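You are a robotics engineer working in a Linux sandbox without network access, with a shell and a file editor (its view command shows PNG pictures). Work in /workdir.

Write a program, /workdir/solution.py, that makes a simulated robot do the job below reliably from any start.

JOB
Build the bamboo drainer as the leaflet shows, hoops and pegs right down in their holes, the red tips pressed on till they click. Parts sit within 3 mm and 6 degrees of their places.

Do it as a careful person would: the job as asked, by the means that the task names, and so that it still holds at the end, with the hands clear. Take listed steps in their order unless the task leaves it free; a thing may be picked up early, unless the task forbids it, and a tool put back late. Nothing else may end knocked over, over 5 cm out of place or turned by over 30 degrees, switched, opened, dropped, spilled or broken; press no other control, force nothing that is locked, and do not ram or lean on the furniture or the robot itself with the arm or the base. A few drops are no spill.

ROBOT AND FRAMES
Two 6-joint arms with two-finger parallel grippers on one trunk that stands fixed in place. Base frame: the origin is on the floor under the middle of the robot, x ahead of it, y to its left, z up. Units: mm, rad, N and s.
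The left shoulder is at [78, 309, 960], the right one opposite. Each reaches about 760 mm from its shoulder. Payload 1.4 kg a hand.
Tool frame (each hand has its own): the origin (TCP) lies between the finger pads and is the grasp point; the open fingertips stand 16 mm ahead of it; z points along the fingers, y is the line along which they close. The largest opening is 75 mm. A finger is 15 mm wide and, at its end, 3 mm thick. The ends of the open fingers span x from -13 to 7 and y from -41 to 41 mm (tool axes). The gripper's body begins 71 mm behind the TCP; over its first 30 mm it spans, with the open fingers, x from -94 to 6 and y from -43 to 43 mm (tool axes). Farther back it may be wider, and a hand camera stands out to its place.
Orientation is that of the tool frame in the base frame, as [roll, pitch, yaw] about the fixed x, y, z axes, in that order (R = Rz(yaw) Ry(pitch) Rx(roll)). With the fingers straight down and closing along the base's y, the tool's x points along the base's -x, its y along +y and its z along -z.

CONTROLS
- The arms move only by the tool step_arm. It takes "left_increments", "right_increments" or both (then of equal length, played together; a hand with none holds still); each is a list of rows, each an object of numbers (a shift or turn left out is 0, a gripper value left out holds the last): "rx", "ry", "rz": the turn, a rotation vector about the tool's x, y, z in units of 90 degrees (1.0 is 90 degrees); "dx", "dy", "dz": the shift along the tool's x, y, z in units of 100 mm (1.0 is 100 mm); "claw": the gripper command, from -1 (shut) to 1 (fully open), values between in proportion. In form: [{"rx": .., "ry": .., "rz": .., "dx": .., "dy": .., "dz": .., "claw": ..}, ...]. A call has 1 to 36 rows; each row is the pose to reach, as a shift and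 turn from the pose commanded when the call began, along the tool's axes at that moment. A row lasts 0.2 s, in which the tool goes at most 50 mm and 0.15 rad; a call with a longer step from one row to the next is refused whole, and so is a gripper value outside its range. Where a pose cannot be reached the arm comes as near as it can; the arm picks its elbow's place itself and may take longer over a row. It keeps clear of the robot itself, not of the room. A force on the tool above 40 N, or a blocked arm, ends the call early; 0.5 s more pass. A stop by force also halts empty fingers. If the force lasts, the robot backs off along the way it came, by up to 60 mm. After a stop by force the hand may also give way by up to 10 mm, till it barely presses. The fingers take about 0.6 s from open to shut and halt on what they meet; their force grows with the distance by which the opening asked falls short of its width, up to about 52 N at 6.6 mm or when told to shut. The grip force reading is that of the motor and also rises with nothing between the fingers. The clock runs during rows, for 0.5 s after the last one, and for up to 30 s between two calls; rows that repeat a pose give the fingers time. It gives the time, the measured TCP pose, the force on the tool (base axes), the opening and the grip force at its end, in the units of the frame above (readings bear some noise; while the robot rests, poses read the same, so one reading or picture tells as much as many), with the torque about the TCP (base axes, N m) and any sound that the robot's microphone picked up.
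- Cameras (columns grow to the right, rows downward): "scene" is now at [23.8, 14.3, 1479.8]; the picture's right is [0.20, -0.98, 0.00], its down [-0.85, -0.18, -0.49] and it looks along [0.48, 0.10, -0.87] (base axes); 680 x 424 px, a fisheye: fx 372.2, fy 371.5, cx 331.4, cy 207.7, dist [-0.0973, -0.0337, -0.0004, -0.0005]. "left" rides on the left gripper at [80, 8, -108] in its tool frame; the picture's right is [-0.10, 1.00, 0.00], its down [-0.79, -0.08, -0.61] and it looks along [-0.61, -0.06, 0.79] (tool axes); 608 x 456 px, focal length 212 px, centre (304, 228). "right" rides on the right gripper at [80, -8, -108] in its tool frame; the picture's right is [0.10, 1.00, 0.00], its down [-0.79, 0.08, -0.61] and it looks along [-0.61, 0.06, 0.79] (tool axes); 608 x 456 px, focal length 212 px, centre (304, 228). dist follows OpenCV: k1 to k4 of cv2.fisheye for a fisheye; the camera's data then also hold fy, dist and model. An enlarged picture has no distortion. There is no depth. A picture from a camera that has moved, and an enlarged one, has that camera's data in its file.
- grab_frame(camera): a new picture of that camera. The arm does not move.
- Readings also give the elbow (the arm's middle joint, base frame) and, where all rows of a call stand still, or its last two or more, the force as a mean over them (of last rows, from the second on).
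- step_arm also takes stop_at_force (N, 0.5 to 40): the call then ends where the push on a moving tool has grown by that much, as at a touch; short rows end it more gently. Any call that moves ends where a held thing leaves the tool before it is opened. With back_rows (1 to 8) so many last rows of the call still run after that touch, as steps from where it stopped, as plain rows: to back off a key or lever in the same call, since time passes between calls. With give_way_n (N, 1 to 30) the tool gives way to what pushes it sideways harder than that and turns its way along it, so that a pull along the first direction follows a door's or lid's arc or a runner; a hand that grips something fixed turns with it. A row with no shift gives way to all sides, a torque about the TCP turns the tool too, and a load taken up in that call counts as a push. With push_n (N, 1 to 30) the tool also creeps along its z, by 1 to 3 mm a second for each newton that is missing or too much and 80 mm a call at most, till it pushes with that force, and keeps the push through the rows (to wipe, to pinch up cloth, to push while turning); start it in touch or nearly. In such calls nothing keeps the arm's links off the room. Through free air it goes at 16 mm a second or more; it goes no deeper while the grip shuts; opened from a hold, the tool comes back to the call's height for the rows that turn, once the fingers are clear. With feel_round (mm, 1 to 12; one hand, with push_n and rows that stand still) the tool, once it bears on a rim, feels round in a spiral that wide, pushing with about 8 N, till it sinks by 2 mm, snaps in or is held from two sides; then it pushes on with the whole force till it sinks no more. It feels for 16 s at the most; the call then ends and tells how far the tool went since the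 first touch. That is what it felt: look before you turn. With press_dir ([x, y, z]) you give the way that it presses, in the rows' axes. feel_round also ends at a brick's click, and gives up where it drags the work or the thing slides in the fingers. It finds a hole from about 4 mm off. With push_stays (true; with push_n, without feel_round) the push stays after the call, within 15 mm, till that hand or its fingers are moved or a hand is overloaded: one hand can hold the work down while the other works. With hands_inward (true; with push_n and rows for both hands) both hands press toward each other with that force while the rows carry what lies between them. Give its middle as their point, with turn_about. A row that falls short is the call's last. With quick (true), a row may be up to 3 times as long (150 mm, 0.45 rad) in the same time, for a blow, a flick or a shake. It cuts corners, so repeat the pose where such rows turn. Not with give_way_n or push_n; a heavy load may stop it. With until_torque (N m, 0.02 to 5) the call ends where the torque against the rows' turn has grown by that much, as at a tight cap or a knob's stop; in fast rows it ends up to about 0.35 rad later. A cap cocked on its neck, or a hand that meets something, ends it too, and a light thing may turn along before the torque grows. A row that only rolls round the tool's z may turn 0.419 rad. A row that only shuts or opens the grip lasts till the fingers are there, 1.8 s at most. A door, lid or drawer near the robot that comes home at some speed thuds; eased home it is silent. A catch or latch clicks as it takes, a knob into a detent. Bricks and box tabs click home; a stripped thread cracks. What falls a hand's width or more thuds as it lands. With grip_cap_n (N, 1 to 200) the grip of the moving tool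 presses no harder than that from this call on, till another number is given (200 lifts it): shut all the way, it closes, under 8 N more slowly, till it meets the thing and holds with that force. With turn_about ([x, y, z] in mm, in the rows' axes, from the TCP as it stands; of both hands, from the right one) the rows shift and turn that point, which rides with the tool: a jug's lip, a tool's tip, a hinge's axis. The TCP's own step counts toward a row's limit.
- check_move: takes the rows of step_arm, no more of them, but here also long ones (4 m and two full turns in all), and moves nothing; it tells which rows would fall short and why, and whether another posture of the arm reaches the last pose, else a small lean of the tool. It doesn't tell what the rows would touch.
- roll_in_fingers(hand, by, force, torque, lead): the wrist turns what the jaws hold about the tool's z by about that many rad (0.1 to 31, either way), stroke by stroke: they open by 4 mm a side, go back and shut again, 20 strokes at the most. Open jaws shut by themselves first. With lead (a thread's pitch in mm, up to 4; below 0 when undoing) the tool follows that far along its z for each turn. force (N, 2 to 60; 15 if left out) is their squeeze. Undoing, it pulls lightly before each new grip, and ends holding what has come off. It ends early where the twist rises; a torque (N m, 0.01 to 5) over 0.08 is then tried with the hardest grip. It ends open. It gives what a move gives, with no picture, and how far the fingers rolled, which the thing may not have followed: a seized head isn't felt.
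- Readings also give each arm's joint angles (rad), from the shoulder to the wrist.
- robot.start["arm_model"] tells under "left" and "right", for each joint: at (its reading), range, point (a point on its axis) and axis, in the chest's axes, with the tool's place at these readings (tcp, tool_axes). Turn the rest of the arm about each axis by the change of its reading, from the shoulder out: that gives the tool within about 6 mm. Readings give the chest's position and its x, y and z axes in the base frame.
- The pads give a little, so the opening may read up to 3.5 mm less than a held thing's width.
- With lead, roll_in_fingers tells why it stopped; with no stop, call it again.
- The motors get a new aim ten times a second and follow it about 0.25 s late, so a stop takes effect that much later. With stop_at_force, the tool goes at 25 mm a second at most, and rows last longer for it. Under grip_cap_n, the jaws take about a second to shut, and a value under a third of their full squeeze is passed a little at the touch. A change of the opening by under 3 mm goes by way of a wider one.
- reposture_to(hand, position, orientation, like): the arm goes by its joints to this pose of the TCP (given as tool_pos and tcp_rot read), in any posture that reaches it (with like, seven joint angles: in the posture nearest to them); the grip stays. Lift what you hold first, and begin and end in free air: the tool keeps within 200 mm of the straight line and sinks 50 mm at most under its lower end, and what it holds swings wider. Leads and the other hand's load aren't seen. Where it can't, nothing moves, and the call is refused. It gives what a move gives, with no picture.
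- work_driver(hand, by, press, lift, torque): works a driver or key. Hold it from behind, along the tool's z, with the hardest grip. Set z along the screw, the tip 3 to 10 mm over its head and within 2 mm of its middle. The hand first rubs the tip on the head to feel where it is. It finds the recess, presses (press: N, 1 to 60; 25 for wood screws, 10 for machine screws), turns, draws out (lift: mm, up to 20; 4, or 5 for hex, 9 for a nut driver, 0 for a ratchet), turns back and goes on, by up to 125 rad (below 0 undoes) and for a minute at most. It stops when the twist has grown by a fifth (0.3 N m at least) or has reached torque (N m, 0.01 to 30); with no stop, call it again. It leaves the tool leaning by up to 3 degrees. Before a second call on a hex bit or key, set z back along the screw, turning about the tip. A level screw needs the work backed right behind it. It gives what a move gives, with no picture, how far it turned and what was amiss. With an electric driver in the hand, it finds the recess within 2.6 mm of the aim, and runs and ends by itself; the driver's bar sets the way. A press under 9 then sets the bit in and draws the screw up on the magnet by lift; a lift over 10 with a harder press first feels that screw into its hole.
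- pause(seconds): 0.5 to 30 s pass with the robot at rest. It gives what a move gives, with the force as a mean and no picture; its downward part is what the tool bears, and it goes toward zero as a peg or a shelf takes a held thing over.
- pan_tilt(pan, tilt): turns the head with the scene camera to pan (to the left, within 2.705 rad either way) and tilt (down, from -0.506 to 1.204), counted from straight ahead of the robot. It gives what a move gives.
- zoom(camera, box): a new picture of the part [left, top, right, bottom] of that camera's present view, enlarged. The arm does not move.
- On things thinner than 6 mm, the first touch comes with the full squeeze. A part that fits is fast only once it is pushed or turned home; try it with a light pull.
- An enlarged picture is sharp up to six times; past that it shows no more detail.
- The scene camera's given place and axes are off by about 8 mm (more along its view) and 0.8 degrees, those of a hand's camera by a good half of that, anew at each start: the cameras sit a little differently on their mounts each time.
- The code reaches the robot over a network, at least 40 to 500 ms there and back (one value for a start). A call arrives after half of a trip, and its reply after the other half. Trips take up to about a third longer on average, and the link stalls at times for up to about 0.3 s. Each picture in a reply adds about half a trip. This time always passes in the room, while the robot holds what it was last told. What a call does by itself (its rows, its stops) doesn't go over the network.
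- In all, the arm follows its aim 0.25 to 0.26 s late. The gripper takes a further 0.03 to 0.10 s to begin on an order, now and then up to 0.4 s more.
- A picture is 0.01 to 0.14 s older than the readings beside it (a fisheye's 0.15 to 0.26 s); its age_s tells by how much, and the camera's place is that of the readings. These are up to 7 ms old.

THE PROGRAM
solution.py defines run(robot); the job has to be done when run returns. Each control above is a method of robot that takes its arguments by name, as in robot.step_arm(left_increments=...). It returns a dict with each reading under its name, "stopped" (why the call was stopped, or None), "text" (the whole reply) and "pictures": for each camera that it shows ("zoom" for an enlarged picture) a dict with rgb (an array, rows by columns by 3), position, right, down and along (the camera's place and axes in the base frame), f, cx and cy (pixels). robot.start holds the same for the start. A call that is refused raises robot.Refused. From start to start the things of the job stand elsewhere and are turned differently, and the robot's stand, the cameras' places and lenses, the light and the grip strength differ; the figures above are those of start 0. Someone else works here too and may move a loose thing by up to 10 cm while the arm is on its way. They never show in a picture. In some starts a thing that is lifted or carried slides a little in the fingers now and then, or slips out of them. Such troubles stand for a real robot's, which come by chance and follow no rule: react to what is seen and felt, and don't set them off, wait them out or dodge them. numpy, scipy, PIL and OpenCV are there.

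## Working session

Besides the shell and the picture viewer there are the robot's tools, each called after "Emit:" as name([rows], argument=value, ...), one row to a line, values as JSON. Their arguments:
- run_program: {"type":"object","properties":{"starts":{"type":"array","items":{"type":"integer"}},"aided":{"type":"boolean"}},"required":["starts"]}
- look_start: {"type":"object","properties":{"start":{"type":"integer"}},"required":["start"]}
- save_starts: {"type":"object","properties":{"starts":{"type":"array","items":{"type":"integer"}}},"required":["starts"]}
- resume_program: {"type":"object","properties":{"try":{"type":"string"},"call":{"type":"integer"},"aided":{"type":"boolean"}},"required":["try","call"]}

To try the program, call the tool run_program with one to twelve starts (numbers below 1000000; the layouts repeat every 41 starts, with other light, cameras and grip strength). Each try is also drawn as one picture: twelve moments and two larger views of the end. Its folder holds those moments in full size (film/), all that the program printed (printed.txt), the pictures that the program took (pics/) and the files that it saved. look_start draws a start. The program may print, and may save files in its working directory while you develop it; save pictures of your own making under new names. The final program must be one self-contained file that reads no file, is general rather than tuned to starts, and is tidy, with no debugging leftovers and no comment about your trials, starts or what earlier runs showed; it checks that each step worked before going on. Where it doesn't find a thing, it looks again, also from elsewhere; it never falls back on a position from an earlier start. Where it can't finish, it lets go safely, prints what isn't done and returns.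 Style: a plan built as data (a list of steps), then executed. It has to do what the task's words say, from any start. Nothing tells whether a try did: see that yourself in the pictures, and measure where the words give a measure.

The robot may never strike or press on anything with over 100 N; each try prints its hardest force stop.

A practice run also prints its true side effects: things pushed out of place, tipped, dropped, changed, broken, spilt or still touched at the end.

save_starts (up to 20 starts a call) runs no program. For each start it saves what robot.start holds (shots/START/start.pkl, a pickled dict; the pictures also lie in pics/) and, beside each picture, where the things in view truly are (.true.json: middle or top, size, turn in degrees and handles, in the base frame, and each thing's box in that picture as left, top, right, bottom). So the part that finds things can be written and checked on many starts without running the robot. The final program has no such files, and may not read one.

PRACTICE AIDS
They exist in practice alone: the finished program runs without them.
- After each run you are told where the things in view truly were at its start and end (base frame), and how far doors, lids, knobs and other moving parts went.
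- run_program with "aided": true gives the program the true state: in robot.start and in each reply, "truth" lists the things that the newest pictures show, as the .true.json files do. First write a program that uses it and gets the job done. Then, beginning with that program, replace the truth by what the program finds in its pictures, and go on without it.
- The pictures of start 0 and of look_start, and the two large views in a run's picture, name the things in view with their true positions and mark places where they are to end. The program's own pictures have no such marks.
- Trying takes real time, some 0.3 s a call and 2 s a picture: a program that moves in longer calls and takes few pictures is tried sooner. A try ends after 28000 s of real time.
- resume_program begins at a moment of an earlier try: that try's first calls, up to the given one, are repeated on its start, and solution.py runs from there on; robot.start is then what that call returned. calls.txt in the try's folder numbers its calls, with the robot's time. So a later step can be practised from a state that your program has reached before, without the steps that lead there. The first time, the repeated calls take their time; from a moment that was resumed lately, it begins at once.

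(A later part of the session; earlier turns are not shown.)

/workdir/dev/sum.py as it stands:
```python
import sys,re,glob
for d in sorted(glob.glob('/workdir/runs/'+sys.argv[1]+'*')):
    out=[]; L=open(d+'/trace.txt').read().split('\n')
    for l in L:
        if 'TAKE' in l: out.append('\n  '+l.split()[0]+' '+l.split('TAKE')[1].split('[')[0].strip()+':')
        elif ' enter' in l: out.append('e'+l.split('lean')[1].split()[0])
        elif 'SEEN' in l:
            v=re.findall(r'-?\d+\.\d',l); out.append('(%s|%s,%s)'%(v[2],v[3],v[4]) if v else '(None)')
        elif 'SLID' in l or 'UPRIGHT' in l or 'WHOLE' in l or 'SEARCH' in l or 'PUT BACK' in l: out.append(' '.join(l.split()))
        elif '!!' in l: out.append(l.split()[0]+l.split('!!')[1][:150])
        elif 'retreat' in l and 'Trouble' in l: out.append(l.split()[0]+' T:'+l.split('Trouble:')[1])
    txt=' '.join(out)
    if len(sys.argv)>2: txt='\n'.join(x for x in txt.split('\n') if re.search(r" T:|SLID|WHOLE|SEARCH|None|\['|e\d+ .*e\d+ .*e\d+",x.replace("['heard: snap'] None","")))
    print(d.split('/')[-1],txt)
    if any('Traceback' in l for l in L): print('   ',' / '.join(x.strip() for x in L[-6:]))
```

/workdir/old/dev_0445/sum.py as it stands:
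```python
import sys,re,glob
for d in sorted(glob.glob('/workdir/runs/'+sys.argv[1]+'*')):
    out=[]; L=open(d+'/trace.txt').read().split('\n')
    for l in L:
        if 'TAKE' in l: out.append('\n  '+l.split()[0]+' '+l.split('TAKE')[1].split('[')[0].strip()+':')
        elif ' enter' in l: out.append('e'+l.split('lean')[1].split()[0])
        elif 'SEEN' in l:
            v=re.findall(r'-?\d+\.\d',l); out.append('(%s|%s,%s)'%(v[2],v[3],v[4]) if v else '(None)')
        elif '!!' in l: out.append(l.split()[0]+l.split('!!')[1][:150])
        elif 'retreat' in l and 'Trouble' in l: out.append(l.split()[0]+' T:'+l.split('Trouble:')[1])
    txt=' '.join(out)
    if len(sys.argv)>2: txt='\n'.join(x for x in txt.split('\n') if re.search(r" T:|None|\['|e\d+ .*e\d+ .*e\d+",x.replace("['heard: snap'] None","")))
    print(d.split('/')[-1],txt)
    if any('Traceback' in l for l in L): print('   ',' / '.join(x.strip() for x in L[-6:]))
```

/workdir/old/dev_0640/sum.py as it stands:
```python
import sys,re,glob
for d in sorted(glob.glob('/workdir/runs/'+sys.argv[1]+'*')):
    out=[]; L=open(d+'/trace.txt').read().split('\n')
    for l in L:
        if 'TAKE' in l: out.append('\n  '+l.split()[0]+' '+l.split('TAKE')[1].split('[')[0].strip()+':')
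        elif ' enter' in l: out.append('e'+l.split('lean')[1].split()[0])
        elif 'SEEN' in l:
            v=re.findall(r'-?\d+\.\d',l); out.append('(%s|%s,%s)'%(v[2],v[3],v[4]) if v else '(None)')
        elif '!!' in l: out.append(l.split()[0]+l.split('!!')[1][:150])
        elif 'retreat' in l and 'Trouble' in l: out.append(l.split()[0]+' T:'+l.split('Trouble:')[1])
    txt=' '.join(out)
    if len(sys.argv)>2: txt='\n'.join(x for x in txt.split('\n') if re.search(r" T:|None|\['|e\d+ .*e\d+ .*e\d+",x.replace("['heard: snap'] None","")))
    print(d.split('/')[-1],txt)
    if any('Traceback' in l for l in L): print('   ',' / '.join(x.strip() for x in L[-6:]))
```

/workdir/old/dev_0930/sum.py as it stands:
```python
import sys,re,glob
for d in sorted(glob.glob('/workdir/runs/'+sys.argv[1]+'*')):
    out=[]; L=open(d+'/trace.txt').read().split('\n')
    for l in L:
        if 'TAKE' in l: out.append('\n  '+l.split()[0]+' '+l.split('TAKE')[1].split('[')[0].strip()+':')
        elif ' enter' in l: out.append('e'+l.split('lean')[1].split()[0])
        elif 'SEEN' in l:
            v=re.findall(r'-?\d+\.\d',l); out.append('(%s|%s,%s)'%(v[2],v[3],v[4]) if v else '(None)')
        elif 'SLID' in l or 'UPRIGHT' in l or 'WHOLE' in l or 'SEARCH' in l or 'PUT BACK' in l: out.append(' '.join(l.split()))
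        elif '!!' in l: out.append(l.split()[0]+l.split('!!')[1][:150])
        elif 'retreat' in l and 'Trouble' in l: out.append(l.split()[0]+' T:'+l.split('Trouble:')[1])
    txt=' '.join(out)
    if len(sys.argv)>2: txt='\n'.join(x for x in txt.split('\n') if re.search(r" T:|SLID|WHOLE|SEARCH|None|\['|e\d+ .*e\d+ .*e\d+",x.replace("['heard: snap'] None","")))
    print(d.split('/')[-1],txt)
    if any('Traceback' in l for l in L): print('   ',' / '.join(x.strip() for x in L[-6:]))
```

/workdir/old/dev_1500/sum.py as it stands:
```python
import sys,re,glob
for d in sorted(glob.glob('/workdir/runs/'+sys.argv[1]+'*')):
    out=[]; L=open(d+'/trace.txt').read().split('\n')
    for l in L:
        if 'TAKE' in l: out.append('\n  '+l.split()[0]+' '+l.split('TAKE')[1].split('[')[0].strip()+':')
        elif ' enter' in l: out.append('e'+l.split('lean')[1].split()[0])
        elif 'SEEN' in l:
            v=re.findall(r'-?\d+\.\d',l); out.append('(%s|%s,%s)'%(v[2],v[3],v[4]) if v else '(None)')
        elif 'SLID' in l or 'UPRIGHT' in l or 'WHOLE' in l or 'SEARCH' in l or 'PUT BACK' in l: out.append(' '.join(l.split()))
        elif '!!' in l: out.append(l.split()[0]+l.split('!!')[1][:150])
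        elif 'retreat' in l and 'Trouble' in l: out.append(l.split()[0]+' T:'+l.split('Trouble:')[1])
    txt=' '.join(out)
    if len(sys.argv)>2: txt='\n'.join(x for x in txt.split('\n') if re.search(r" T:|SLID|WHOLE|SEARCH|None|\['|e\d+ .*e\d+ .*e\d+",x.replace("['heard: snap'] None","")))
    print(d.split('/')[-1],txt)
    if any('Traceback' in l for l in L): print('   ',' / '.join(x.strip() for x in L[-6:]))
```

Emit:
run_program(starts=[82,85,86,87,89,91,94,96,98,99,100,101], aided=true)

```text
start 82: the program ran to its end; ended at 1575 s after 796 calls; force stops 0; side effects: none; picture: runs/031_start82/film.png
truly, at the start (base frame, mm): drainer base middle [499.0, -68.0, 758.0], turned 95.0 degrees; tall plate hoop middle [504.0, 266.0, 801.0], turned -85.0 degrees; tall plate hoop middle [511.0, 178.0, 801.0], turned -85.0 degrees; low plate hoop middle [500.0, 310.0, 783.0], turned -85.0 degrees; low plate hoop middle [507.0, 222.0, 783.0], turned -85.0 degrees; cutlery cup middle [636.0, 300.0, 805.0], turned -85.0 degrees; cup divider middle [674.0, 231.0, 815.0], turned 85.0 degrees; long cup peg middle [591.0, -359.0, 810.0], turned -99.0 degrees; long cup peg middle [581.0, -428.0, 810.0], turned -99.0 degrees; short cup peg middle [527.0, -349.0, 790.0], turned -99.0 degrees; short cup peg middle [517.0, -418.0, 790.0], turned -99.0 degrees; peg tip middle [463.0, -339.0, 770.0], turned 81.0 degrees; peg tip middle [452.0, -408.0, 770.0], turned 81.0 degrees; peg tip middle [405.0, -299.0, 770.0], turned -86.0 degrees; peg tip middle [377.0, -402.0, 770.0], turned 131.0 degrees; hoop packing middle [565.0, 249.0, 750.0], turned -85.0 degrees
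truly, at the end (base frame, mm): drainer base middle [500.0, -68.0, 758.0], turned 95.0 degrees; tall plate hoop middle [513.0, -206.0, 805.0], turned -85.0 degrees; tall plate hoop middle [510.0, -174.0, 805.0], turned -85.0 degrees; low plate hoop middle [503.0, -110.0, 787.0], turned -85.0 degrees; low plate hoop middle [507.0, -142.0, 787.0], turned -85.0 degrees; cutlery cup middle [485.0, 55.0, 810.0], turned -115.0 degrees; cup divider middle [485.0, 55.0, 824.0], turned 95.0 degrees; long cup peg middle [441.0, -1.0, 814.0], turned -55.0 degrees; long cup peg middle [447.0, -68.0, 814.0], turned -52.0 degrees; short cup peg middle [547.0, -59.0, 794.0], turned -55.0 degrees; short cup peg middle [540.0, 8.0, 794.0], turned -23.0 degrees; peg tip middle [547.0, -59.0, 843.0], turned 163.0 degrees; peg tip middle [540.0, 8.0, 843.0], turned -159.0 degrees; peg tip middle [447.0, -68.0, 883.0], turned 20.0 degrees; peg tip middle [441.0, -1.0, 883.0], turned 17.0 degrees
The drainer is built.

start 85: the program ran to its end; ended at 1312 s after 762 calls; force stops 0; side effects: none; picture: runs/031_start85/film.png
truly, at the start (base frame, mm): drainer base middle [485.0, -18.0, 758.0], turned -108.0 degrees; tall plate hoop middle [384.0, 311.0, 801.0], turned -86.0 degrees; tall plate hoop middle [391.0, 224.0, 801.0], turned -86.0 degrees; low plate hoop middle [380.0, 355.0, 783.0], turned -86.0 degrees; low plate hoop middle [387.0, 268.0, 783.0], turned -86.0 degrees; cutlery cup middle [547.0, 326.0, 805.0], turned -176.0 degrees; cup divider middle [524.0, 255.0, 815.0], turned -86.0 degrees; long cup peg middle [546.0, -300.0, 810.0], turned -90.0 degrees; long cup peg middle [547.0, -370.0, 810.0], turned -90.0 degrees; short cup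 peg middle [481.0, -301.0, 790.0], turned -90.0 degrees; short cup peg middle [482.0, -371.0, 790.0], turned -90.0 degrees; peg tip middle [416.0, -301.0, 770.0], turned 90.0 degrees; peg tip middle [417.0, -371.0, 770.0], turned 90.0 degrees; peg tip middle [364.0, -301.0, 770.0], turned 90.0 degrees; peg tip middle [382.0, -366.0, 770.0], turned 63.0 degrees; peg packing middle [462.0, -336.0, 750.0], turned -90.0 degrees
truly, at the end (base frame, mm): drainer base middle [485.0, -18.0, 758.0], turned -108.0 degrees; tall plate hoop middle [527.0, 113.0, 805.0], turned -108.0 degrees; tall plate hoop middle [517.0, 83.0, 805.0], turned -108.0 degrees; low plate hoop middle [498.0, 22.0, 787.0], turned -108.0 degrees; low plate hoop middle [508.0, 52.0, 787.0], turned -108.0 degrees; cutlery cup middle [449.0, -138.0, 810.0], turned 106.0 degrees; cup divider middle [449.0, -138.0, 824.0], turned -108.0 degrees; long cup peg middle [534.0, -39.0, 814.0], turned -63.0 degrees; long cup peg middle [513.0, -103.0, 814.0], turned -59.0 degrees; short cup peg middle [438.0, -8.0, 794.0], turned -38.0 degrees; short cup peg middle [418.0, -72.0, 794.0], turned 142.0 degrees; peg tip middle [534.0, -39.0, 883.0], turned 170.0 degrees; peg tip middle [438.0, -8.0, 843.0], turned 103.0 degrees; peg tip middle [513.0, -103.0, 883.0], turned 144.0 degrees; peg tip middle [418.0, -72.0, 843.0], turned -80.0 degrees
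Once more: the hand does not see the red tip where it was.
The drainer is built.

start 86: the program ran to its end; ended at 1399 s after 753 calls; force stops 0; side effects: none; picture: runs/031_start86/film.png
truly, at the start (base frame, mm): drainer base middle [486.0, 113.0, 758.0], turned -164.0 degrees; tall plate hoop middle [414.0, 424.0, 801.0], turned -91.0 degrees; tall plate hoop middle [413.0, 336.0, 801.0], turned -91.0 degrees; low plate hoop middle [415.0, 468.0, 783.0], turned -91.0 degrees; low plate hoop middle [414.0, 380.0, 783.0], turned -91.0 degrees; cutlery cup middle [549.0, 446.0, 805.0], turned -91.0 degrees; cup divider middle [509.0, 345.0, 815.0], turned 116.0 degrees; long cup peg middle [571.0, -179.0, 810.0], turned -97.0 degrees; long cup peg middle [563.0, -248.0, 810.0], turned -97.0 degrees; short cup peg middle [506.0, -171.0, 790.0], turned -97.0 degrees; short cup peg middle [498.0, -241.0, 790.0], turned -97.0 degrees; peg tip middle [442.0, -163.0, 770.0], turned 83.0 degrees; peg tip middle [458.0, -259.0, 770.0], turned 1.0 degrees; peg tip middle [404.0, -146.0, 770.0], turned -36.0 degrees; peg tip middle [382.0, -227.0, 770.0], turned 83.0 degrees; hoop packing middle [474.0, 401.0, 750.0], turned -91.0 degrees
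truly, at the end (base frame, mm): drainer base middle [486.0, 113.0, 758.0], turned -164.0 degrees; tall plate hoop middle [618.0, 151.0, 805.0], turned -163.0 degrees; tall plate hoop middle [588.0, 142.0, 805.0], turned -164.0 degrees; low plate hoop middle [557.0, 134.0, 787.0], turned -164.0 degrees; low plate hoop middle [526.0, 124.0, 787.0], turned -164.0 degrees; cutlery cup middle [367.0, 75.0, 810.0], turned -165.0 degrees; cup divider middle [368.0, 75.0, 824.0], turned 106.0 degrees; long cup peg middle [432.0, 43.0, 814.0], turned -44.0 degrees; long cup peg middle [496.0, 61.0, 814.0], turned -59.0 degrees; short cup peg middle [468.0, 157.0, 794.0], turned -67.0 degrees; short cup peg middle [403.0, 138.0, 794.0], turned -16.0 degrees; peg tip middle [468.0, 157.0, 843.0], turned 165.0 degrees; peg tip middle [496.0, 61.0, 883.0], turned -17.0 degrees; peg tip middle [403.0, 138.0, 843.0], turned -64.0 degrees; peg tip middle [432.0, 43.0, 883.0], turned 145.0 degrees
The drainer is built.

start 87: the program ran to its end; ended at 1530 s after 769 calls; force stops 0; side effects: none; picture: runs/031_start87/film.png
truly, at the start (base frame, mm): drainer base middle [422.0, 27.0, 758.0], turned -23.0 degrees; tall plate hoop middle [358.0, 356.0, 801.0], turned -75.0 degrees; tall plate hoop middle [380.0, 271.0, 801.0], turned -75.0 degrees; low plate hoop middle [347.0, 399.0, 783.0], turned -75.0 degrees; low plate hoop middle [369.0, 314.0, 783.0], turned -75.0 degrees; cutlery cup middle [438.0, 421.0, 805.0], turned 111.0 degrees; cup divider middle [505.0, 326.0, 815.0], turned -75.0 degrees; long cup peg middle [484.0, -258.0, 810.0], turned -85.0 degrees; long cup peg middle [489.0, -328.0, 810.0], turned -85.0 degrees; short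 cup peg middle [419.0, -263.0, 790.0], turned -85.0 degrees; short cup peg middle [425.0, -333.0, 790.0], turned -85.0 degrees; peg tip middle [339.0, -239.0, 770.0], turned 110.0 degrees; peg tip middle [360.0, -338.0, 770.0], turned 95.0 degrees; peg tip middle [289.0, -266.0, 770.0], turned 94.0 degrees; peg tip middle [308.0, -342.0, 770.0], turned 95.0 degrees; hoop packing middle [421.0, 350.0, 750.0], turned -75.0 degrees
truly, at the end (base frame, mm): drainer base middle [422.0, 27.0, 758.0], turned -23.0 degrees; tall plate hoop middle [327.0, 69.0, 805.0], turned 157.0 degrees; tall plate hoop middle [295.0, 82.0, 805.0], turned 157.0 degrees; low plate hoop middle [383.0, 44.0, 787.0], turned 157.0 degrees; low plate hoop middle [354.0, 57.0, 787.0], turned 157.0 degrees; cutlery cup middle [536.0, -21.0, 810.0], turned 109.0 degrees; cup divider middle [537.0, -21.0, 824.0], turned -114.0 degrees; long cup peg middle [447.0, 73.0, 814.0], turned -49.0 degrees; long cup peg middle [509.0, 47.0, 814.0], turned -54.0 degrees; short cup peg middle [469.0, -45.0, 794.0], turned -40.0 degrees; short cup peg middle [408.0, -19.0, 794.0], turned -103.0 degrees; peg tip middle [509.0, 47.0, 883.0], turned 72.0 degrees; peg tip middle [469.0, -45.0, 843.0], turned -54.0 degrees; peg tip middle [447.0, 73.0, 883.0], turned 49.0 degrees; peg tip middle [408.0, -19.0, 843.0], turned -113.0 degrees
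Once more: the hand does not see the red tip where it was.
The drainer is built.

start 89: the program ran to its end; ended at 1475 s after 867 calls; force stops 0; side effects: none; picture: runs/031_start89/film.png
truly, at the start (base frame, mm): drainer base middle [499.0, 0.0, 758.0], turned -93.0 degrees; tall plate hoop middle [387.0, 317.0, 801.0], turned -91.0 degrees; tall plate hoop middle [386.0, 229.0, 801.0], turned -91.0 degrees; low plate hoop middle [388.0, 361.0, 783.0], turned -91.0 degrees; low plate hoop middle [387.0, 273.0, 783.0], turned -91.0 degrees; cutlery cup middle [523.0, 338.0, 805.0], turned -91.0 degrees; cup divider middle [491.0, 257.0, 815.0], turned 34.0 degrees; long cup peg middle [502.0, -264.0, 810.0], turned -91.0 degrees; long cup peg middle [501.0, -334.0, 810.0], turned -91.0 degrees; short cup peg middle [437.0, -264.0, 790.0], turned -91.0 degrees; short cup peg middle [436.0, -334.0, 790.0], turned -91.0 degrees; peg tip middle [385.0, -247.0, 770.0], turned 115.0 degrees; peg tip middle [398.0, -333.0, 770.0], turned -4.0 degrees; peg tip middle [320.0, -263.0, 770.0], turned 89.0 degrees; peg tip middle [319.0, -333.0, 770.0], turned 89.0 degrees; peg packing middle [417.0, -298.0, 750.0], turned -91.0 degrees
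truly, at the end (base frame, mm): drainer base middle [499.0, 0.0, 758.0], turned -93.0 degrees; tall plate hoop middle [506.0, 138.0, 805.0], turned -93.0 degrees; tall plate hoop middle [504.0, 106.0, 805.0], turned -93.0 degrees; low plate hoop middle [501.0, 42.0, 787.0], turned -93.0 degrees; low plate hoop middle [503.0, 75.0, 787.0], turned -93.0 degrees; cutlery cup middle [495.0, -123.0, 810.0], turned -167.0 degrees; cup divider middle [495.0, -123.0, 824.0], turned -2.0 degrees; long cup peg middle [548.0, -74.0, 814.0], turned -53.0 degrees; long cup peg middle [551.0, -7.0, 814.0], turned -59.0 degrees; short cup peg middle [451.0, -2.0, 794.0], turned -36.0 degrees; short cup peg middle [448.0, -69.0, 794.0], turned 12.0 degrees; peg tip middle [548.0, -74.0, 883.0], turned -163.0 degrees; peg tip middle [551.0, -7.0, 883.0], turned -26.0 degrees; peg tip middle [451.0, -2.0, 843.0], turned -93.0 degrees; peg tip middle [448.0, -69.0, 843.0], turned -142.0 degrees
The drainer is built.

start 91: the program ran to its end; ended at 1442 s after 708 calls; force stops 0; side effects: none; picture: runs/031_start91/film.png
truly, at the start (base frame, mm): drainer base middle [430.0, -61.0, 758.0], turned -7.0 degrees; tall plate hoop middle [375.0, 230.0, 801.0], turned -105.0 degrees; tall plate hoop middle [353.0, 145.0, 801.0], turned -105.0 degrees; low plate hoop middle [386.0, 272.0, 783.0], turned -105.0 degrees; low plate hoop middle [364.0, 187.0, 783.0], turned -105.0 degrees; cutlery cup middle [520.0, 213.0, 805.0], turned -60.0 degrees; cup divider middle [467.0, 112.0, 815.0], turned -156.0 degrees; long cup peg middle [486.0, -287.0, 810.0], turned -83.0 degrees; long cup peg middle [494.0, -356.0, 810.0], turned -83.0 degrees; short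 cup peg middle [422.0, -295.0, 790.0], turned -83.0 degrees; short cup peg middle [430.0, -364.0, 790.0], turned -83.0 degrees; peg tip middle [385.0, -297.0, 770.0], turned -180.0 degrees; peg tip middle [365.0, -372.0, 770.0], turned 97.0 degrees; peg tip middle [305.0, -309.0, 770.0], turned 97.0 degrees; peg tip middle [314.0, -378.0, 770.0], turned 97.0 degrees; peg packing middle [406.0, -332.0, 750.0], turned -83.0 degrees
truly, at the end (base frame, mm): drainer base middle [430.0, -61.0, 758.0], turned -7.0 degrees; tall plate hoop middle [324.0, -48.0, 805.0], turned 173.0 degrees; tall plate hoop middle [293.0, -44.0, 805.0], turned 173.0 degrees; low plate hoop middle [388.0, -56.0, 787.0], turned 173.0 degrees; low plate hoop middle [356.0, -52.0, 787.0], turned 173.0 degrees; cutlery cup middle [553.0, -75.0, 810.0], turned -55.0 degrees; cup divider middle [553.0, -76.0, 824.0], turned 172.0 degrees; long cup peg middle [508.0, -19.0, 814.0], turned -51.0 degrees; long cup peg middle [441.0, -10.0, 814.0], turned -42.0 degrees; short cup peg middle [428.0, -109.0, 794.0], turned -112.0 degrees; short cup peg middle [495.0, -118.0, 794.0], turned -73.0 degrees; peg tip middle [508.0, -19.0, 883.0], turned -81.0 degrees; peg tip middle [495.0, -118.0, 843.0], turned -45.0 degrees; peg tip middle [428.0, -109.0, 843.0], turned 26.0 degrees; peg tip middle [441.0, -10.0, 883.0], turned 110.0 degrees
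The drainer is built.

start 94: the program ran to its end; ended at 1910 s after 1065 calls; force stops 0; side effects: none; picture: runs/031_start94/film.png
truly, at the start (base frame, mm): drainer base middle [529.0, -75.0, 758.0], turned 99.0 degrees; tall plate hoop middle [421.0, 264.0, 801.0], turned -87.0 degrees; tall plate hoop middle [426.0, 176.0, 801.0], turned -87.0 degrees; low plate hoop middle [419.0, 308.0, 783.0], turned -87.0 degrees; low plate hoop middle [424.0, 220.0, 783.0], turned -87.0 degrees; cutlery cup middle [522.0, 305.0, 805.0], turned 53.0 degrees; cup divider middle [560.0, 204.0, 815.0], turned -87.0 degrees; long cup peg middle [571.0, -370.0, 810.0], turned -95.0 degrees; long cup peg middle [565.0, -440.0, 810.0], turned -95.0 degrees; short cup peg middle [506.0, -364.0, 790.0], turned -95.0 degrees; short cup peg middle [500.0, -434.0, 790.0], turned -95.0 degrees; peg tip middle [441.0, -358.0, 770.0], turned 85.0 degrees; peg tip middle [438.0, -442.0, 770.0], turned 66.0 degrees; peg tip middle [390.0, -353.0, 770.0], turned 85.0 degrees; peg tip middle [383.0, -423.0, 770.0], turned 85.0 degrees; hoop packing middle [482.0, 245.0, 750.0], turned -87.0 degrees
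truly, at the end (base frame, mm): drainer base middle [529.0, -75.0, 758.0], turned 99.0 degrees; tall plate hoop middle [552.0, -211.0, 805.0], turned -81.0 degrees; tall plate hoop middle [546.0, -180.0, 805.0], turned -81.0 degrees; low plate hoop middle [536.0, -117.0, 787.0], turned -81.0 degrees; low plate hoop middle [541.0, -148.0, 787.0], turned -81.0 degrees; cutlery cup middle [506.0, 47.0, 810.0], turned 9.0 degrees; cup divider middle [507.0, 46.0, 824.0], turned -80.0 degrees; long cup peg middle [466.0, -13.0, 814.0], turned -56.0 degrees; long cup peg middle [477.0, -79.0, 814.0], turned -56.0 degrees; short cup peg middle [576.0, -62.0, 794.0], turned -27.0 degrees; short cup peg middle [564.0, 4.0, 794.0], turned -48.0 degrees; peg tip middle [466.0, -13.0, 883.0], turned 98.0 degrees; peg tip middle [477.0, -79.0, 883.0], turned 104.0 degrees
Once more: stopped in row 5 (left hand): the arm was blocked (hand on something outside).
Once more: the hand does not see the cup where it was.
The drainer is built.

start 96: the program ran to its end; ended at 1402 s after 784 calls; force stops 0; side effects: none; picture: runs/031_start96/film.png
truly, at the start (base frame, mm): drainer base middle [561.0, -21.0, 758.0], turned 97.0 degrees; tall plate hoop middle [524.0, 306.0, 801.0], turned -92.0 degrees; tall plate hoop middle [521.0, 218.0, 801.0], turned -92.0 degrees; low plate hoop middle [525.0, 350.0, 783.0], turned -92.0 degrees; low plate hoop middle [522.0, 262.0, 783.0], turned -92.0 degrees; cutlery cup middle [679.0, 343.0, 805.0], turned 91.0 degrees; cup divider middle [640.0, 264.0, 815.0], turned -60.0 degrees; long cup peg middle [601.0, -299.0, 810.0], turned -79.0 degrees; long cup peg middle [614.0, -368.0, 810.0], turned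 -79.0 degrees; short cup peg middle [537.0, -312.0, 790.0], turned -79.0 degrees; short cup peg middle [551.0, -380.0, 790.0], turned -79.0 degrees; peg tip middle [464.0, -309.0, 770.0], turned -156.0 degrees; peg tip middle [500.0, -405.0, 770.0], turned -126.0 degrees; peg tip middle [422.0, -335.0, 770.0], turned 101.0 degrees; peg tip middle [436.0, -404.0, 770.0], turned 101.0 degrees; peg packing middle [524.0, -350.0, 750.0], turned -79.0 degrees
truly, at the end (base frame, mm): drainer base middle [561.0, -21.0, 758.0], turned 97.0 degrees; tall plate hoop middle [578.0, -157.0, 805.0], turned -83.0 degrees; tall plate hoop middle [574.0, -125.0, 805.0], turned -83.0 degrees; low plate hoop middle [566.0, -62.0, 787.0], turned -83.0 degrees; low plate hoop middle [570.0, -94.0, 787.0], turned -83.0 degrees; cutlery cup middle [542.0, 102.0, 810.0], turned 75.0 degrees; cup divider middle [543.0, 101.0, 824.0], turned -83.0 degrees; long cup peg middle [500.0, 44.0, 814.0], turned -43.0 degrees; long cup peg middle [509.0, -22.0, 814.0], turned -31.0 degrees; short cup peg middle [608.0, -9.0, 794.0], turned -13.0 degrees; short cup peg middle [599.0, 57.0, 794.0], turned 15.0 degrees; peg tip middle [608.0, -9.0, 843.0], turned -78.0 degrees; peg tip middle [599.0, 57.0, 843.0], turned -117.0 degrees; peg tip middle [509.0, -22.0, 883.0], turned 84.0 degrees; peg tip middle [500.0, 44.0, 883.0], turned 104.0 degrees
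The drainer is built.

start 98: the program ran to its end; ended at 1353 s after 710 calls; force stops 0; side effects: none; picture: runs/031_start98/film.png
truly, at the start (base frame, mm): drainer base middle [419.0, 35.0, 758.0], turned -81.0 degrees; tall plate hoop middle [338.0, 371.0, 801.0], turned -91.0 degrees; tall plate hoop middle [337.0, 283.0, 801.0], turned -91.0 degrees; low plate hoop middle [339.0, 415.0, 783.0], turned -91.0 degrees; low plate hoop middle [337.0, 327.0, 783.0], turned -91.0 degrees; cutlery cup middle [474.0, 392.0, 805.0], turned -91.0 degrees; cup divider middle [502.0, 303.0, 815.0], turned 114.0 degrees; long cup peg middle [479.0, -208.0, 810.0], turned -91.0 degrees; long cup peg middle [478.0, -278.0, 810.0], turned -91.0 degrees; short cup peg middle [414.0, -207.0, 790.0], turned -91.0 degrees; short cup peg middle [413.0, -277.0, 790.0], turned -91.0 degrees; peg tip middle [373.0, -210.0, 770.0], turned 143.0 degrees; peg tip middle [353.0, -301.0, 770.0], turned 125.0 degrees; peg tip middle [292.0, -180.0, 770.0], turned 2.0 degrees; peg tip middle [296.0, -276.0, 770.0], turned 89.0 degrees; peg packing middle [394.0, -242.0, 750.0], turned -91.0 degrees
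truly, at the end (base frame, mm): drainer base middle [419.0, 35.0, 758.0], turned -81.0 degrees; tall plate hoop middle [398.0, 172.0, 805.0], turned -81.0 degrees; tall plate hoop middle [404.0, 140.0, 805.0], turned -81.0 degrees; low plate hoop middle [408.0, 109.0, 787.0], turned -81.0 degrees; low plate hoop middle [413.0, 77.0, 787.0], turned -81.0 degrees; cutlery cup middle [440.0, -87.0, 810.0], turned -141.0 degrees; cup divider middle [440.0, -88.0, 824.0], turned 98.0 degrees; long cup peg middle [482.0, -28.0, 814.0], turned -80.0 degrees; long cup peg middle [472.0, 38.0, 814.0], turned -54.0 degrees; short cup peg middle [383.0, -43.0, 794.0], turned 0.0 degrees; short cup peg middle [373.0, 23.0, 794.0], turned -132.0 degrees; peg tip middle [471.0, 38.0, 883.0], turned 102.0 degrees; peg tip middle [481.0, -28.0, 883.0], turned -167.0 degrees; peg tip middle [373.0, 23.0, 843.0], turned 121.0 degrees; peg tip middle [383.0, -43.0, 843.0], turned -148.0 degrees
The drainer is built.

start 99: the program ran to its end; ended at 1563 s after 834 calls; force stops 0; side effects: none; picture: runs/031_start99/film.png
truly, at the start (base frame, mm): drainer base middle [479.0, -111.0, 758.0], turned -91.0 degrees; tall plate hoop middle [419.0, 209.0, 801.0], turned -80.0 degrees; tall plate hoop middle [434.0, 122.0, 801.0], turned -80.0 degrees; low plate hoop middle [411.0, 252.0, 783.0], turned -80.0 degrees; low plate hoop middle [427.0, 166.0, 783.0], turned -80.0 degrees; cutlery cup middle [522.0, 226.0, 805.0], turned 29.0 degrees; cup divider middle [581.0, 141.0, 815.0], turned -81.0 degrees; long cup peg middle [545.0, -412.0, 810.0], turned -90.0 degrees; long cup peg middle [545.0, -482.0, 810.0], turned -90.0 degrees; short cup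 peg middle [480.0, -412.0, 790.0], turned -90.0 degrees; short cup peg middle [480.0, -482.0, 790.0], turned -90.0 degrees; peg tip middle [415.0, -411.0, 770.0], turned 90.0 degrees; peg tip middle [415.0, -481.0, 770.0], turned 90.0 degrees; peg tip middle [363.0, -411.0, 770.0], turned 90.0 degrees; peg tip middle [363.0, -481.0, 770.0], turned 90.0 degrees; peg packing middle [460.0, -446.0, 750.0], turned -90.0 degrees
truly, at the end (base frame, mm): drainer base middle [479.0, -111.0, 758.0], turned -91.0 degrees; tall plate hoop middle [480.0, -4.0, 805.0], turned -91.0 degrees; tall plate hoop middle [481.0, 28.0, 805.0], turned -91.0 degrees; low plate hoop middle [480.0, -36.0, 787.0], turned -91.0 degrees; low plate hoop middle [480.0, -69.0, 787.0], turned -91.0 degrees; cutlery cup middle [479.0, -234.0, 810.0], turned -41.0 degrees; cup divider middle [480.0, -235.0, 824.0], turned -89.0 degrees; long cup peg middle [531.0, -116.0, 814.0], turned -54.0 degrees; long cup peg middle [530.0, -183.0, 814.0], turned -56.0 degrees; short cup peg middle [431.0, -115.0, 794.0], turned 165.0 degrees; short cup peg middle [430.0, -182.0, 794.0], turned -56.0 degrees; peg tip middle [430.0, -182.0, 843.0], turned -60.0 degrees; peg tip middle [530.0, -183.0, 883.0], turned -70.0 degrees; peg tip middle [431.0, -115.0, 843.0], turned 169.0 degrees
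The drainer is built.

start 100: the program ran to its end; ended at 1555 s after 805 calls; force stops 0; side effects: none; picture: runs/031_start100/film.png
truly, at the start (base frame, mm): drainer base middle [490.0, -132.0, 758.0], turned 11.0 degrees; tall plate hoop middle [409.0, 190.0, 801.0], turned -93.0 degrees; tall plate hoop middle [404.0, 102.0, 801.0], turned -93.0 degrees; low plate hoop middle [411.0, 234.0, 783.0], turned -93.0 degrees; low plate hoop middle [407.0, 146.0, 783.0], turned -93.0 degrees; cutlery cup middle [520.0, 203.0, 805.0], turned -68.0 degrees; cup divider middle [540.0, 116.0, 815.0], turned -93.0 degrees; long cup peg middle [530.0, -378.0, 810.0], turned -84.0 degrees; long cup peg middle [538.0, -447.0, 810.0], turned -84.0 degrees; short cup peg middle [465.0, -385.0, 790.0], turned -84.0 degrees; short cup peg middle [473.0, -454.0, 790.0], turned -84.0 degrees; peg tip middle [401.0, -392.0, 770.0], turned 96.0 degrees; peg tip middle [408.0, -461.0, 770.0], turned 96.0 degrees; peg tip middle [349.0, -398.0, 770.0], turned 96.0 degrees; peg tip middle [360.0, -496.0, 770.0], turned 96.0 degrees; peg packing middle [449.0, -422.0, 750.0], turned -84.0 degrees
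truly, at the end (base frame, mm): drainer base middle [490.0, -132.0, 758.0], turned 11.0 degrees; tall plate hoop middle [384.0, -153.0, 805.0], turned -169.0 degrees; tall plate hoop middle [354.0, -158.0, 805.0], turned -169.0 degrees; low plate hoop middle [417.0, -147.0, 787.0], turned -169.0 degrees; low plate hoop middle [448.0, -140.0, 787.0], turned -169.0 degrees; cutlery cup middle [610.0, -106.0, 810.0], turned -58.0 degrees; cup divider middle [611.0, -107.0, 824.0], turned -79.0 degrees; long cup peg middle [550.0, -66.0, 814.0], turned -25.0 degrees; long cup peg middle [485.0, -80.0, 814.0], turned -44.0 degrees; short cup peg middle [570.0, -165.0, 794.0], turned 106.0 degrees; short cup peg middle [504.0, -178.0, 794.0], turned -54.0 degrees; peg tip middle [550.0, -67.0, 883.0], turned 93.0 degrees; peg tip middle [504.0, -178.0, 843.0], turned 108.0 degrees; peg tip middle [485.0, -80.0, 883.0], turned -173.0 degrees; peg packing middle [449.0, -421.0, 750.0], turned -84.0 degrees
Once more: the hand does not see the red tip where it was.
The drainer is built.

start 101: the program ran to its end; ended at 1362 s after 708 calls; force stops 0; side effects: none; picture: runs/031_start101/film.png
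truly, at the start (base frame, mm): drainer base middle [461.0, 20.0, 758.0], turned 93.0 degrees; tall plate hoop middle [448.0, 369.0, 801.0], turned -73.0 degrees; tall plate hoop middle [474.0, 285.0, 801.0], turned -73.0 degrees; low plate hoop middle [435.0, 411.0, 783.0], turned -73.0 degrees; low plate hoop middle [461.0, 327.0, 783.0], turned -73.0 degrees; cutlery cup middle [569.0, 455.0, 805.0], turned -177.0 degrees; cup divider middle [597.0, 345.0, 815.0], turned -73.0 degrees; long cup peg middle [575.0, -228.0, 810.0], turned -93.0 degrees; long cup peg middle [572.0, -297.0, 810.0], turned -93.0 degrees; short cup peg middle [511.0, -224.0, 790.0], turned -93.0 degrees; short cup peg middle [507.0, -294.0, 790.0], turned -93.0 degrees; peg tip middle [460.0, -195.0, 770.0], turned -144.0 degrees; peg tip middle [394.0, -218.0, 770.0], turned 87.0 degrees; peg tip middle [409.0, -304.0, 770.0], turned -17.0 degrees; peg packing middle [489.0, -258.0, 750.0], turned -93.0 degrees; hoop packing middle [512.0, 366.0, 750.0], turned -73.0 degrees
truly, at the end (base frame, mm): drainer base middle [461.0, 20.0, 758.0], turned 93.0 degrees; tall plate hoop middle [466.0, -86.0, 805.0], turned -87.0 degrees; tall plate hoop middle [467.0, -118.0, 805.0], turned -87.0 degrees; low plate hoop middle [463.0, -22.0, 787.0], turned -88.0 degrees; low plate hoop middle [464.0, -54.0, 787.0], turned -87.0 degrees; cutlery cup middle [453.0, 144.0, 810.0], turned 147.0 degrees; cup divider middle [454.0, 144.0, 824.0], turned -88.0 degrees; long cup peg middle [409.0, 23.0, 814.0], turned -48.0 degrees; long cup peg middle [406.0, 90.0, 814.0], turned -49.0 degrees; short cup peg middle [505.0, 94.0, 794.0], turned -25.0 degrees; short cup peg middle [509.0, 27.0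, 794.0], turned -58.0 degrees; peg tip middle [505.0, 94.0, 843.0], turned -157.0 degrees; peg tip middle [509.0, 27.0, 843.0], turned 58.0 degrees; peg tip middle [409.0, 22.0, 883.0], turned 65.0 degrees; peg tip middle [406.0, 90.0, 883.0], turned 91.0 degrees
The drainer is built.
```

```bash
cd /workdir && python3 dev/sum.py 031 x | cut -c1-330; grep -c REBASE runs/031*/trace.txt | tr '\n' ' '; echo; grep -h REBASE runs/031*/trace.txt | head -30; grep -c 'heard: snap' runs/031*/trace.txt | tr '\n' ' '
```

```text
031_start100   367 divider: e61 (None) (-0.3|0.3,-0.2) 
  676 red tip: 682 T: the hand does not see the red tip where it was 684 SEARCH red tip 130.0 Arm [397 -463 772][0.0 0.0 1.0] 
031_start101 
031_start82   563 short peg: e19 e20 e20 (2.3|0.0,-0.2) (-0.6|-0.1,-0.3) 
031_start85   458 long peg: 469 SLID [0.6 -2.5 -0.4][0.3 0.3 0.0] sup 0.90 e10 (-1.5|0.1,0.1) (-0.2|-0.5,-0.1) 
  672 red tip: 678 T: the hand does not see the red tip where it was 681 SEARCH red tip 130.0 Arm False 687 SEARCH red tip 130.0 Bench False 691 SEARCH red tip 240.0 Bench False 691 SEARCH red tip 130.0 Bench [503 -368 778][1.0 0.1 0.0] 
031_start86 
031_start87   479 short peg: e10 e11 e10 (-2.7|-0.1,0.2) (-0.7|0.1,0.2) 
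  596 red tip: 602 T: the hand does not see the red tip where it was 605 SEARCH red tip 130.0 Arm False 611 SEARCH red tip 130.0 Bench [306 -306 774][0.0 0.0 1.0] 
031_start89   406 long peg: e31 e31 e31 (-1.8|0.1,-0.3) (-1.4|-0.5,0.5) 
  541 short peg: e1 e1 e1 e1 e1 (-0.9|0.0,-0.2) (-0.9|0.5,0.2) 
031_start91 
031_start94   94 tall hoop: e58 e58 e59 e61 e62 e62 e66 e66 e68 (0.9|0.3,0.2) (-0.8|1.9,0.1) 287 UPRIGHT (-0.6|-3.5,-0.5) 297 UPRIGHT (-0.7|-4.4,-1.0) 307 UPRIGHT 310 ['stopped in row 5 (left hand): the arm was blocked (hand on something outside); the commanded pose is now the measured one'] stopped in row 5 (left  310 T: stoppe
  573 cup: 576 WHOLE False 576 T: the hand does not see the cup where it was 581 SEARCH cup 130.0 Arm [453 278 812][0.0 0.0 1.0] 
  627 divider: e29 e30 e29 e29 (1.5|-0.2,-0.2) (0.8|0.1,0.3) 
  738 long peg: 752 SLID [0.8 -2.0 -1.3][0.3 0.4 0.0] sup 0.79 e11 (-2.5|0.0,0.1) (-0.9|0.1,0.3) 
031_start96 
031_start98   396 long peg: e20 e22 e21 e21 (-1.4|-0.1,-0.1) (-0.7|-0.1,0.0) 
031_start99   147 tall hoop: 157 SLID [-0.8 -1.0 -5.7][-0.8 -0.8 0.0] sup 0.89 e17 e17 e17 (2.3|-0.6,-0.4) (-0.6|-1.4,0.2) 216 UPRIGHT (-0.6|0.2,0.1) 
  271 low hoop: e39 e39 e40 (3.1|1.1,-0.4) (0.7|-0.1,-0.2) 
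  412 divider: e61 (None) (0.1|0.1,0.1) 
runs/031_start100/trace.txt:2 runs/031_start101/trace.txt:0 runs/031_start82/trace.txt:0 runs/031_start85/trace.txt:2 runs/031_start86/trace.txt:0 runs/031_start87/trace.txt:0 runs/031_start89/trace.txt:0 runs/031_start91/trace.txt:0 runs/031_start94/trace.txt:7 runs/031_start96/trace.txt:1 runs/031_start98/trace.txt:0 runs/031_start99/trace.txt:0 
702   REBASE [-0.1 -0.2 -0.2 3.0 0.1 0.1]
706   REBASE [0.0 1.5 -3.9 -1.2 -0.1 -0.3]
101   REBASE [-0.1 0.5 -2.7 0.9 -0.4 -0.0]
103   REBASE [0.0 -0.7 2.5 -0.8 0.3 0.1]
296   REBASE [0.1 0.5 1.4 3.6 -0.1 0.8]
306   REBASE [0.3 1.4 0.2 3.6 0.4 0.5]
313   REBASE [3.4 -0.0 4.8 -3.6 -4.3 2.4]
391   REBASE [0.2 1.0 -2.5 0.7 0.4 0.1]
459   REBASE [0.7 -0.1 -2.1 2.9 0.3 1.6]
462   REBASE [-0.2 -1.6 3.9 -2.8 -0.1 -0.7]
584   REBASE [-1.4 1.0 -3.0 1.3 1.5 -0.3]
391   REBASE [0.1 1.0 -3.1 1.1 -0.1 0.0]
runs/031_start100/trace.txt:4 runs/031_start101/trace.txt:4 runs/031_start82/trace.txt:4 runs/031_start85/trace.txt:4 runs/031_start86/trace.txt:4 runs/031_start87/trace.txt:4 runs/031_start89/trace.txt:4 runs/031_start91/trace.txt:4 runs/031_start94/trace.txt:4 runs/031_start96/trace.txt:4 runs/031_start98/trace.txt:4 runs/031_start99/trace.txt:4 
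```

```bash
cd /workdir; wc -l /tmp/synth0.txt /tmp/synth15.txt; grep -v '\[\] ' /tmp/synth0.txt | cut -c1-170; echo; grep -v '\[\] ' /tmp/synth15.txt | cut -c1-170; ls dev; cat dev/rec.py
```

```text
  80 /tmp/synth0.txt
  80 /tmp/synth15.txt
 160 total
12 1 [521. -69.] -83 ['low hoop cost 5.0 lean 38', 'divider cost 7.5 lean 60'] 11s
12 2 [546. -55.] -98 ['divider cost 6.9 lean 55'] 7s
12 3 [556. -87.] 77 ['tall hoop cost 6.4 lean 55'] 8s
14 0 [575. -49.] 105 ['tall hoop cost 4.1 lean 64', 'tall hoop cost 6.7 lean 56', 'short peg cost 5.6 lean 45'] 9s
14 1 [572. -22.] -77 ['low hoop cost 5.9 lean 42', 'divider cost 7.2 lean 65'] 13s
15 2 [456. -98.] -81 ['divider cost 5.0 lean 55'] 13s
17 0 [478. -90.] -88 ['divider cost 5.1 lean 55'] 12s
17 3 [ 464. -109.] -85 ['divider cost 5.7 lean 60'] 19s
18 0 [ 510. -162.] 6 ['other arm low hoop', 'low hoop cost 5.6 lean 36', 'cup cost 3.9 lean 65', 'other arm divider'] 14s
18 2 [ 514. -131.] -8 ['other arm low hoop', 'other arm cup', 'other arm divider'] 13s

0 1 [527. -82.] -79 ['low hoop cost 6.4 lean 42', 'divider cost 7.5 lean 65'] 7s
12 0 [540. -91.] 96 ['tall hoop cost 6.9 lean 56'] 9s
12 1 [536. -61.] -77 ['low hoop cost 6.6 lean 42', 'divider cost 8.5 lean 65'] 12s
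12 2 [548. -74.] -99 ['low hoop cost 6.0 lean 38', 'divider cost 7.2 lean 60'] 11s
14 1 [534. -29.] -82 ['divider cost 5.3 lean 55'] 6s
15 1 [ 477. -110.] -89 ['divider cost 5.9 lean 60'] 11s
17 3 [ 499. -121.] -96 ['low hoop cost 5.8 lean 42', 'divider cost 7.2 lean 65'] 18s
18 0 [ 519. -147.] 17 ['divider cost 7.8 lean 65'] 11s
18 1 [ 519. -142.] -171 ['tall hoop cost 3.0 lean 66'] 16s
18 2 [ 494. -122.] -16 ['low hoop cost 5.2 lean 35', 'cup cost 3.1 lean 65', 'other arm divider'] 24s
arm.py
build.sh
bundle.py
bundle2.py
bundle3.py
cal1.py
cal10.py
cal2.py
cal3.py
cal4.py
cal5.py
cal6.py
cal7.py
cal8.py
cal9.py
calib.py
core.py
dbg.py
depth1.py
depth2.py
diff1.py
drops.py
dry.py
ed.py
err.py
exp_cal.py
exp_close.py
exp_drop.py
exp_drop2.py
exp_feel.py
exp_grip.py
exp_micro.py
exp_rep.py
exp_spiral.py
exp_survey.py
fake.py
feas.py
fing.py
fov.py
geo1.py
geo2.py
geo3.py
geo4.py
geo5.py
geo6.py
geo7.py
gripgrid.py
hand.py
head.py
held.py
held2.py
inseat.py
job.py
kin0.py
lag.py
lean.py
lean2.py
lib.py
logs.py
micro.py
micro2.py
mini.py
mont.py
obs1.pkl
order.txt
ov.py
parts.py
planner.py
play.py
plot.py
rad.py
rec.py
refind.py
refind2.py
seen.py
settles.py
skills.py
slide1.py
slide2.py
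slide3.py
solids.py
stiff.py
stiff2.py
sum.py
survey.py
sv.py
synth.py
t1.py
t2.py
t5.py
t6.py
tiles.py
tr.sh
tries.py
v1.py
v2.py
v3.py
v4.py
vision.py
why.py
why2.py


# ---------------------------------------------------------------- dev recorder
import pickle as _pk, time as _tm
class Rec:
    def __init__(self, robot):
        self._r = robot; self.start = robot.start; self.Refused = robot.Refused; self.log = []; self.npic = 0; self.notes = []
        self.log.append(('start', {}, self._strip(robot.start, False)))
    def _strip(self, r, count=True):
        o = {k: v for k, v in r.items() if k != 'pictures'}
        o['pictures'] = {}
        for c, p in r.get('pictures', {}).items():
            o['pictures'][c] = {k: v for k, v in p.items() if k != 'rgb'}
            if count:
                o['pictures'][c]['n'] = p['n'] = self.npic; self.npic += 1
        return o
    def __getattr__(self, name):
        f = getattr(self._r, name)
        def call(**kw):
            try:
                r = f(**kw)
            except self.Refused as e:
                self.log.append((name, kw, {'refused': str(e)})); raise
            self.log.append((name, kw, self._strip(r)))
            return r
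        return call
    def note(self, *a):
        self.notes.append((len(self.log) - 1,) + a)
    def save(self):
        _pk.dump({'log': self.log, 'notes': self.notes}, open('log.pkl', 'wb'))
```

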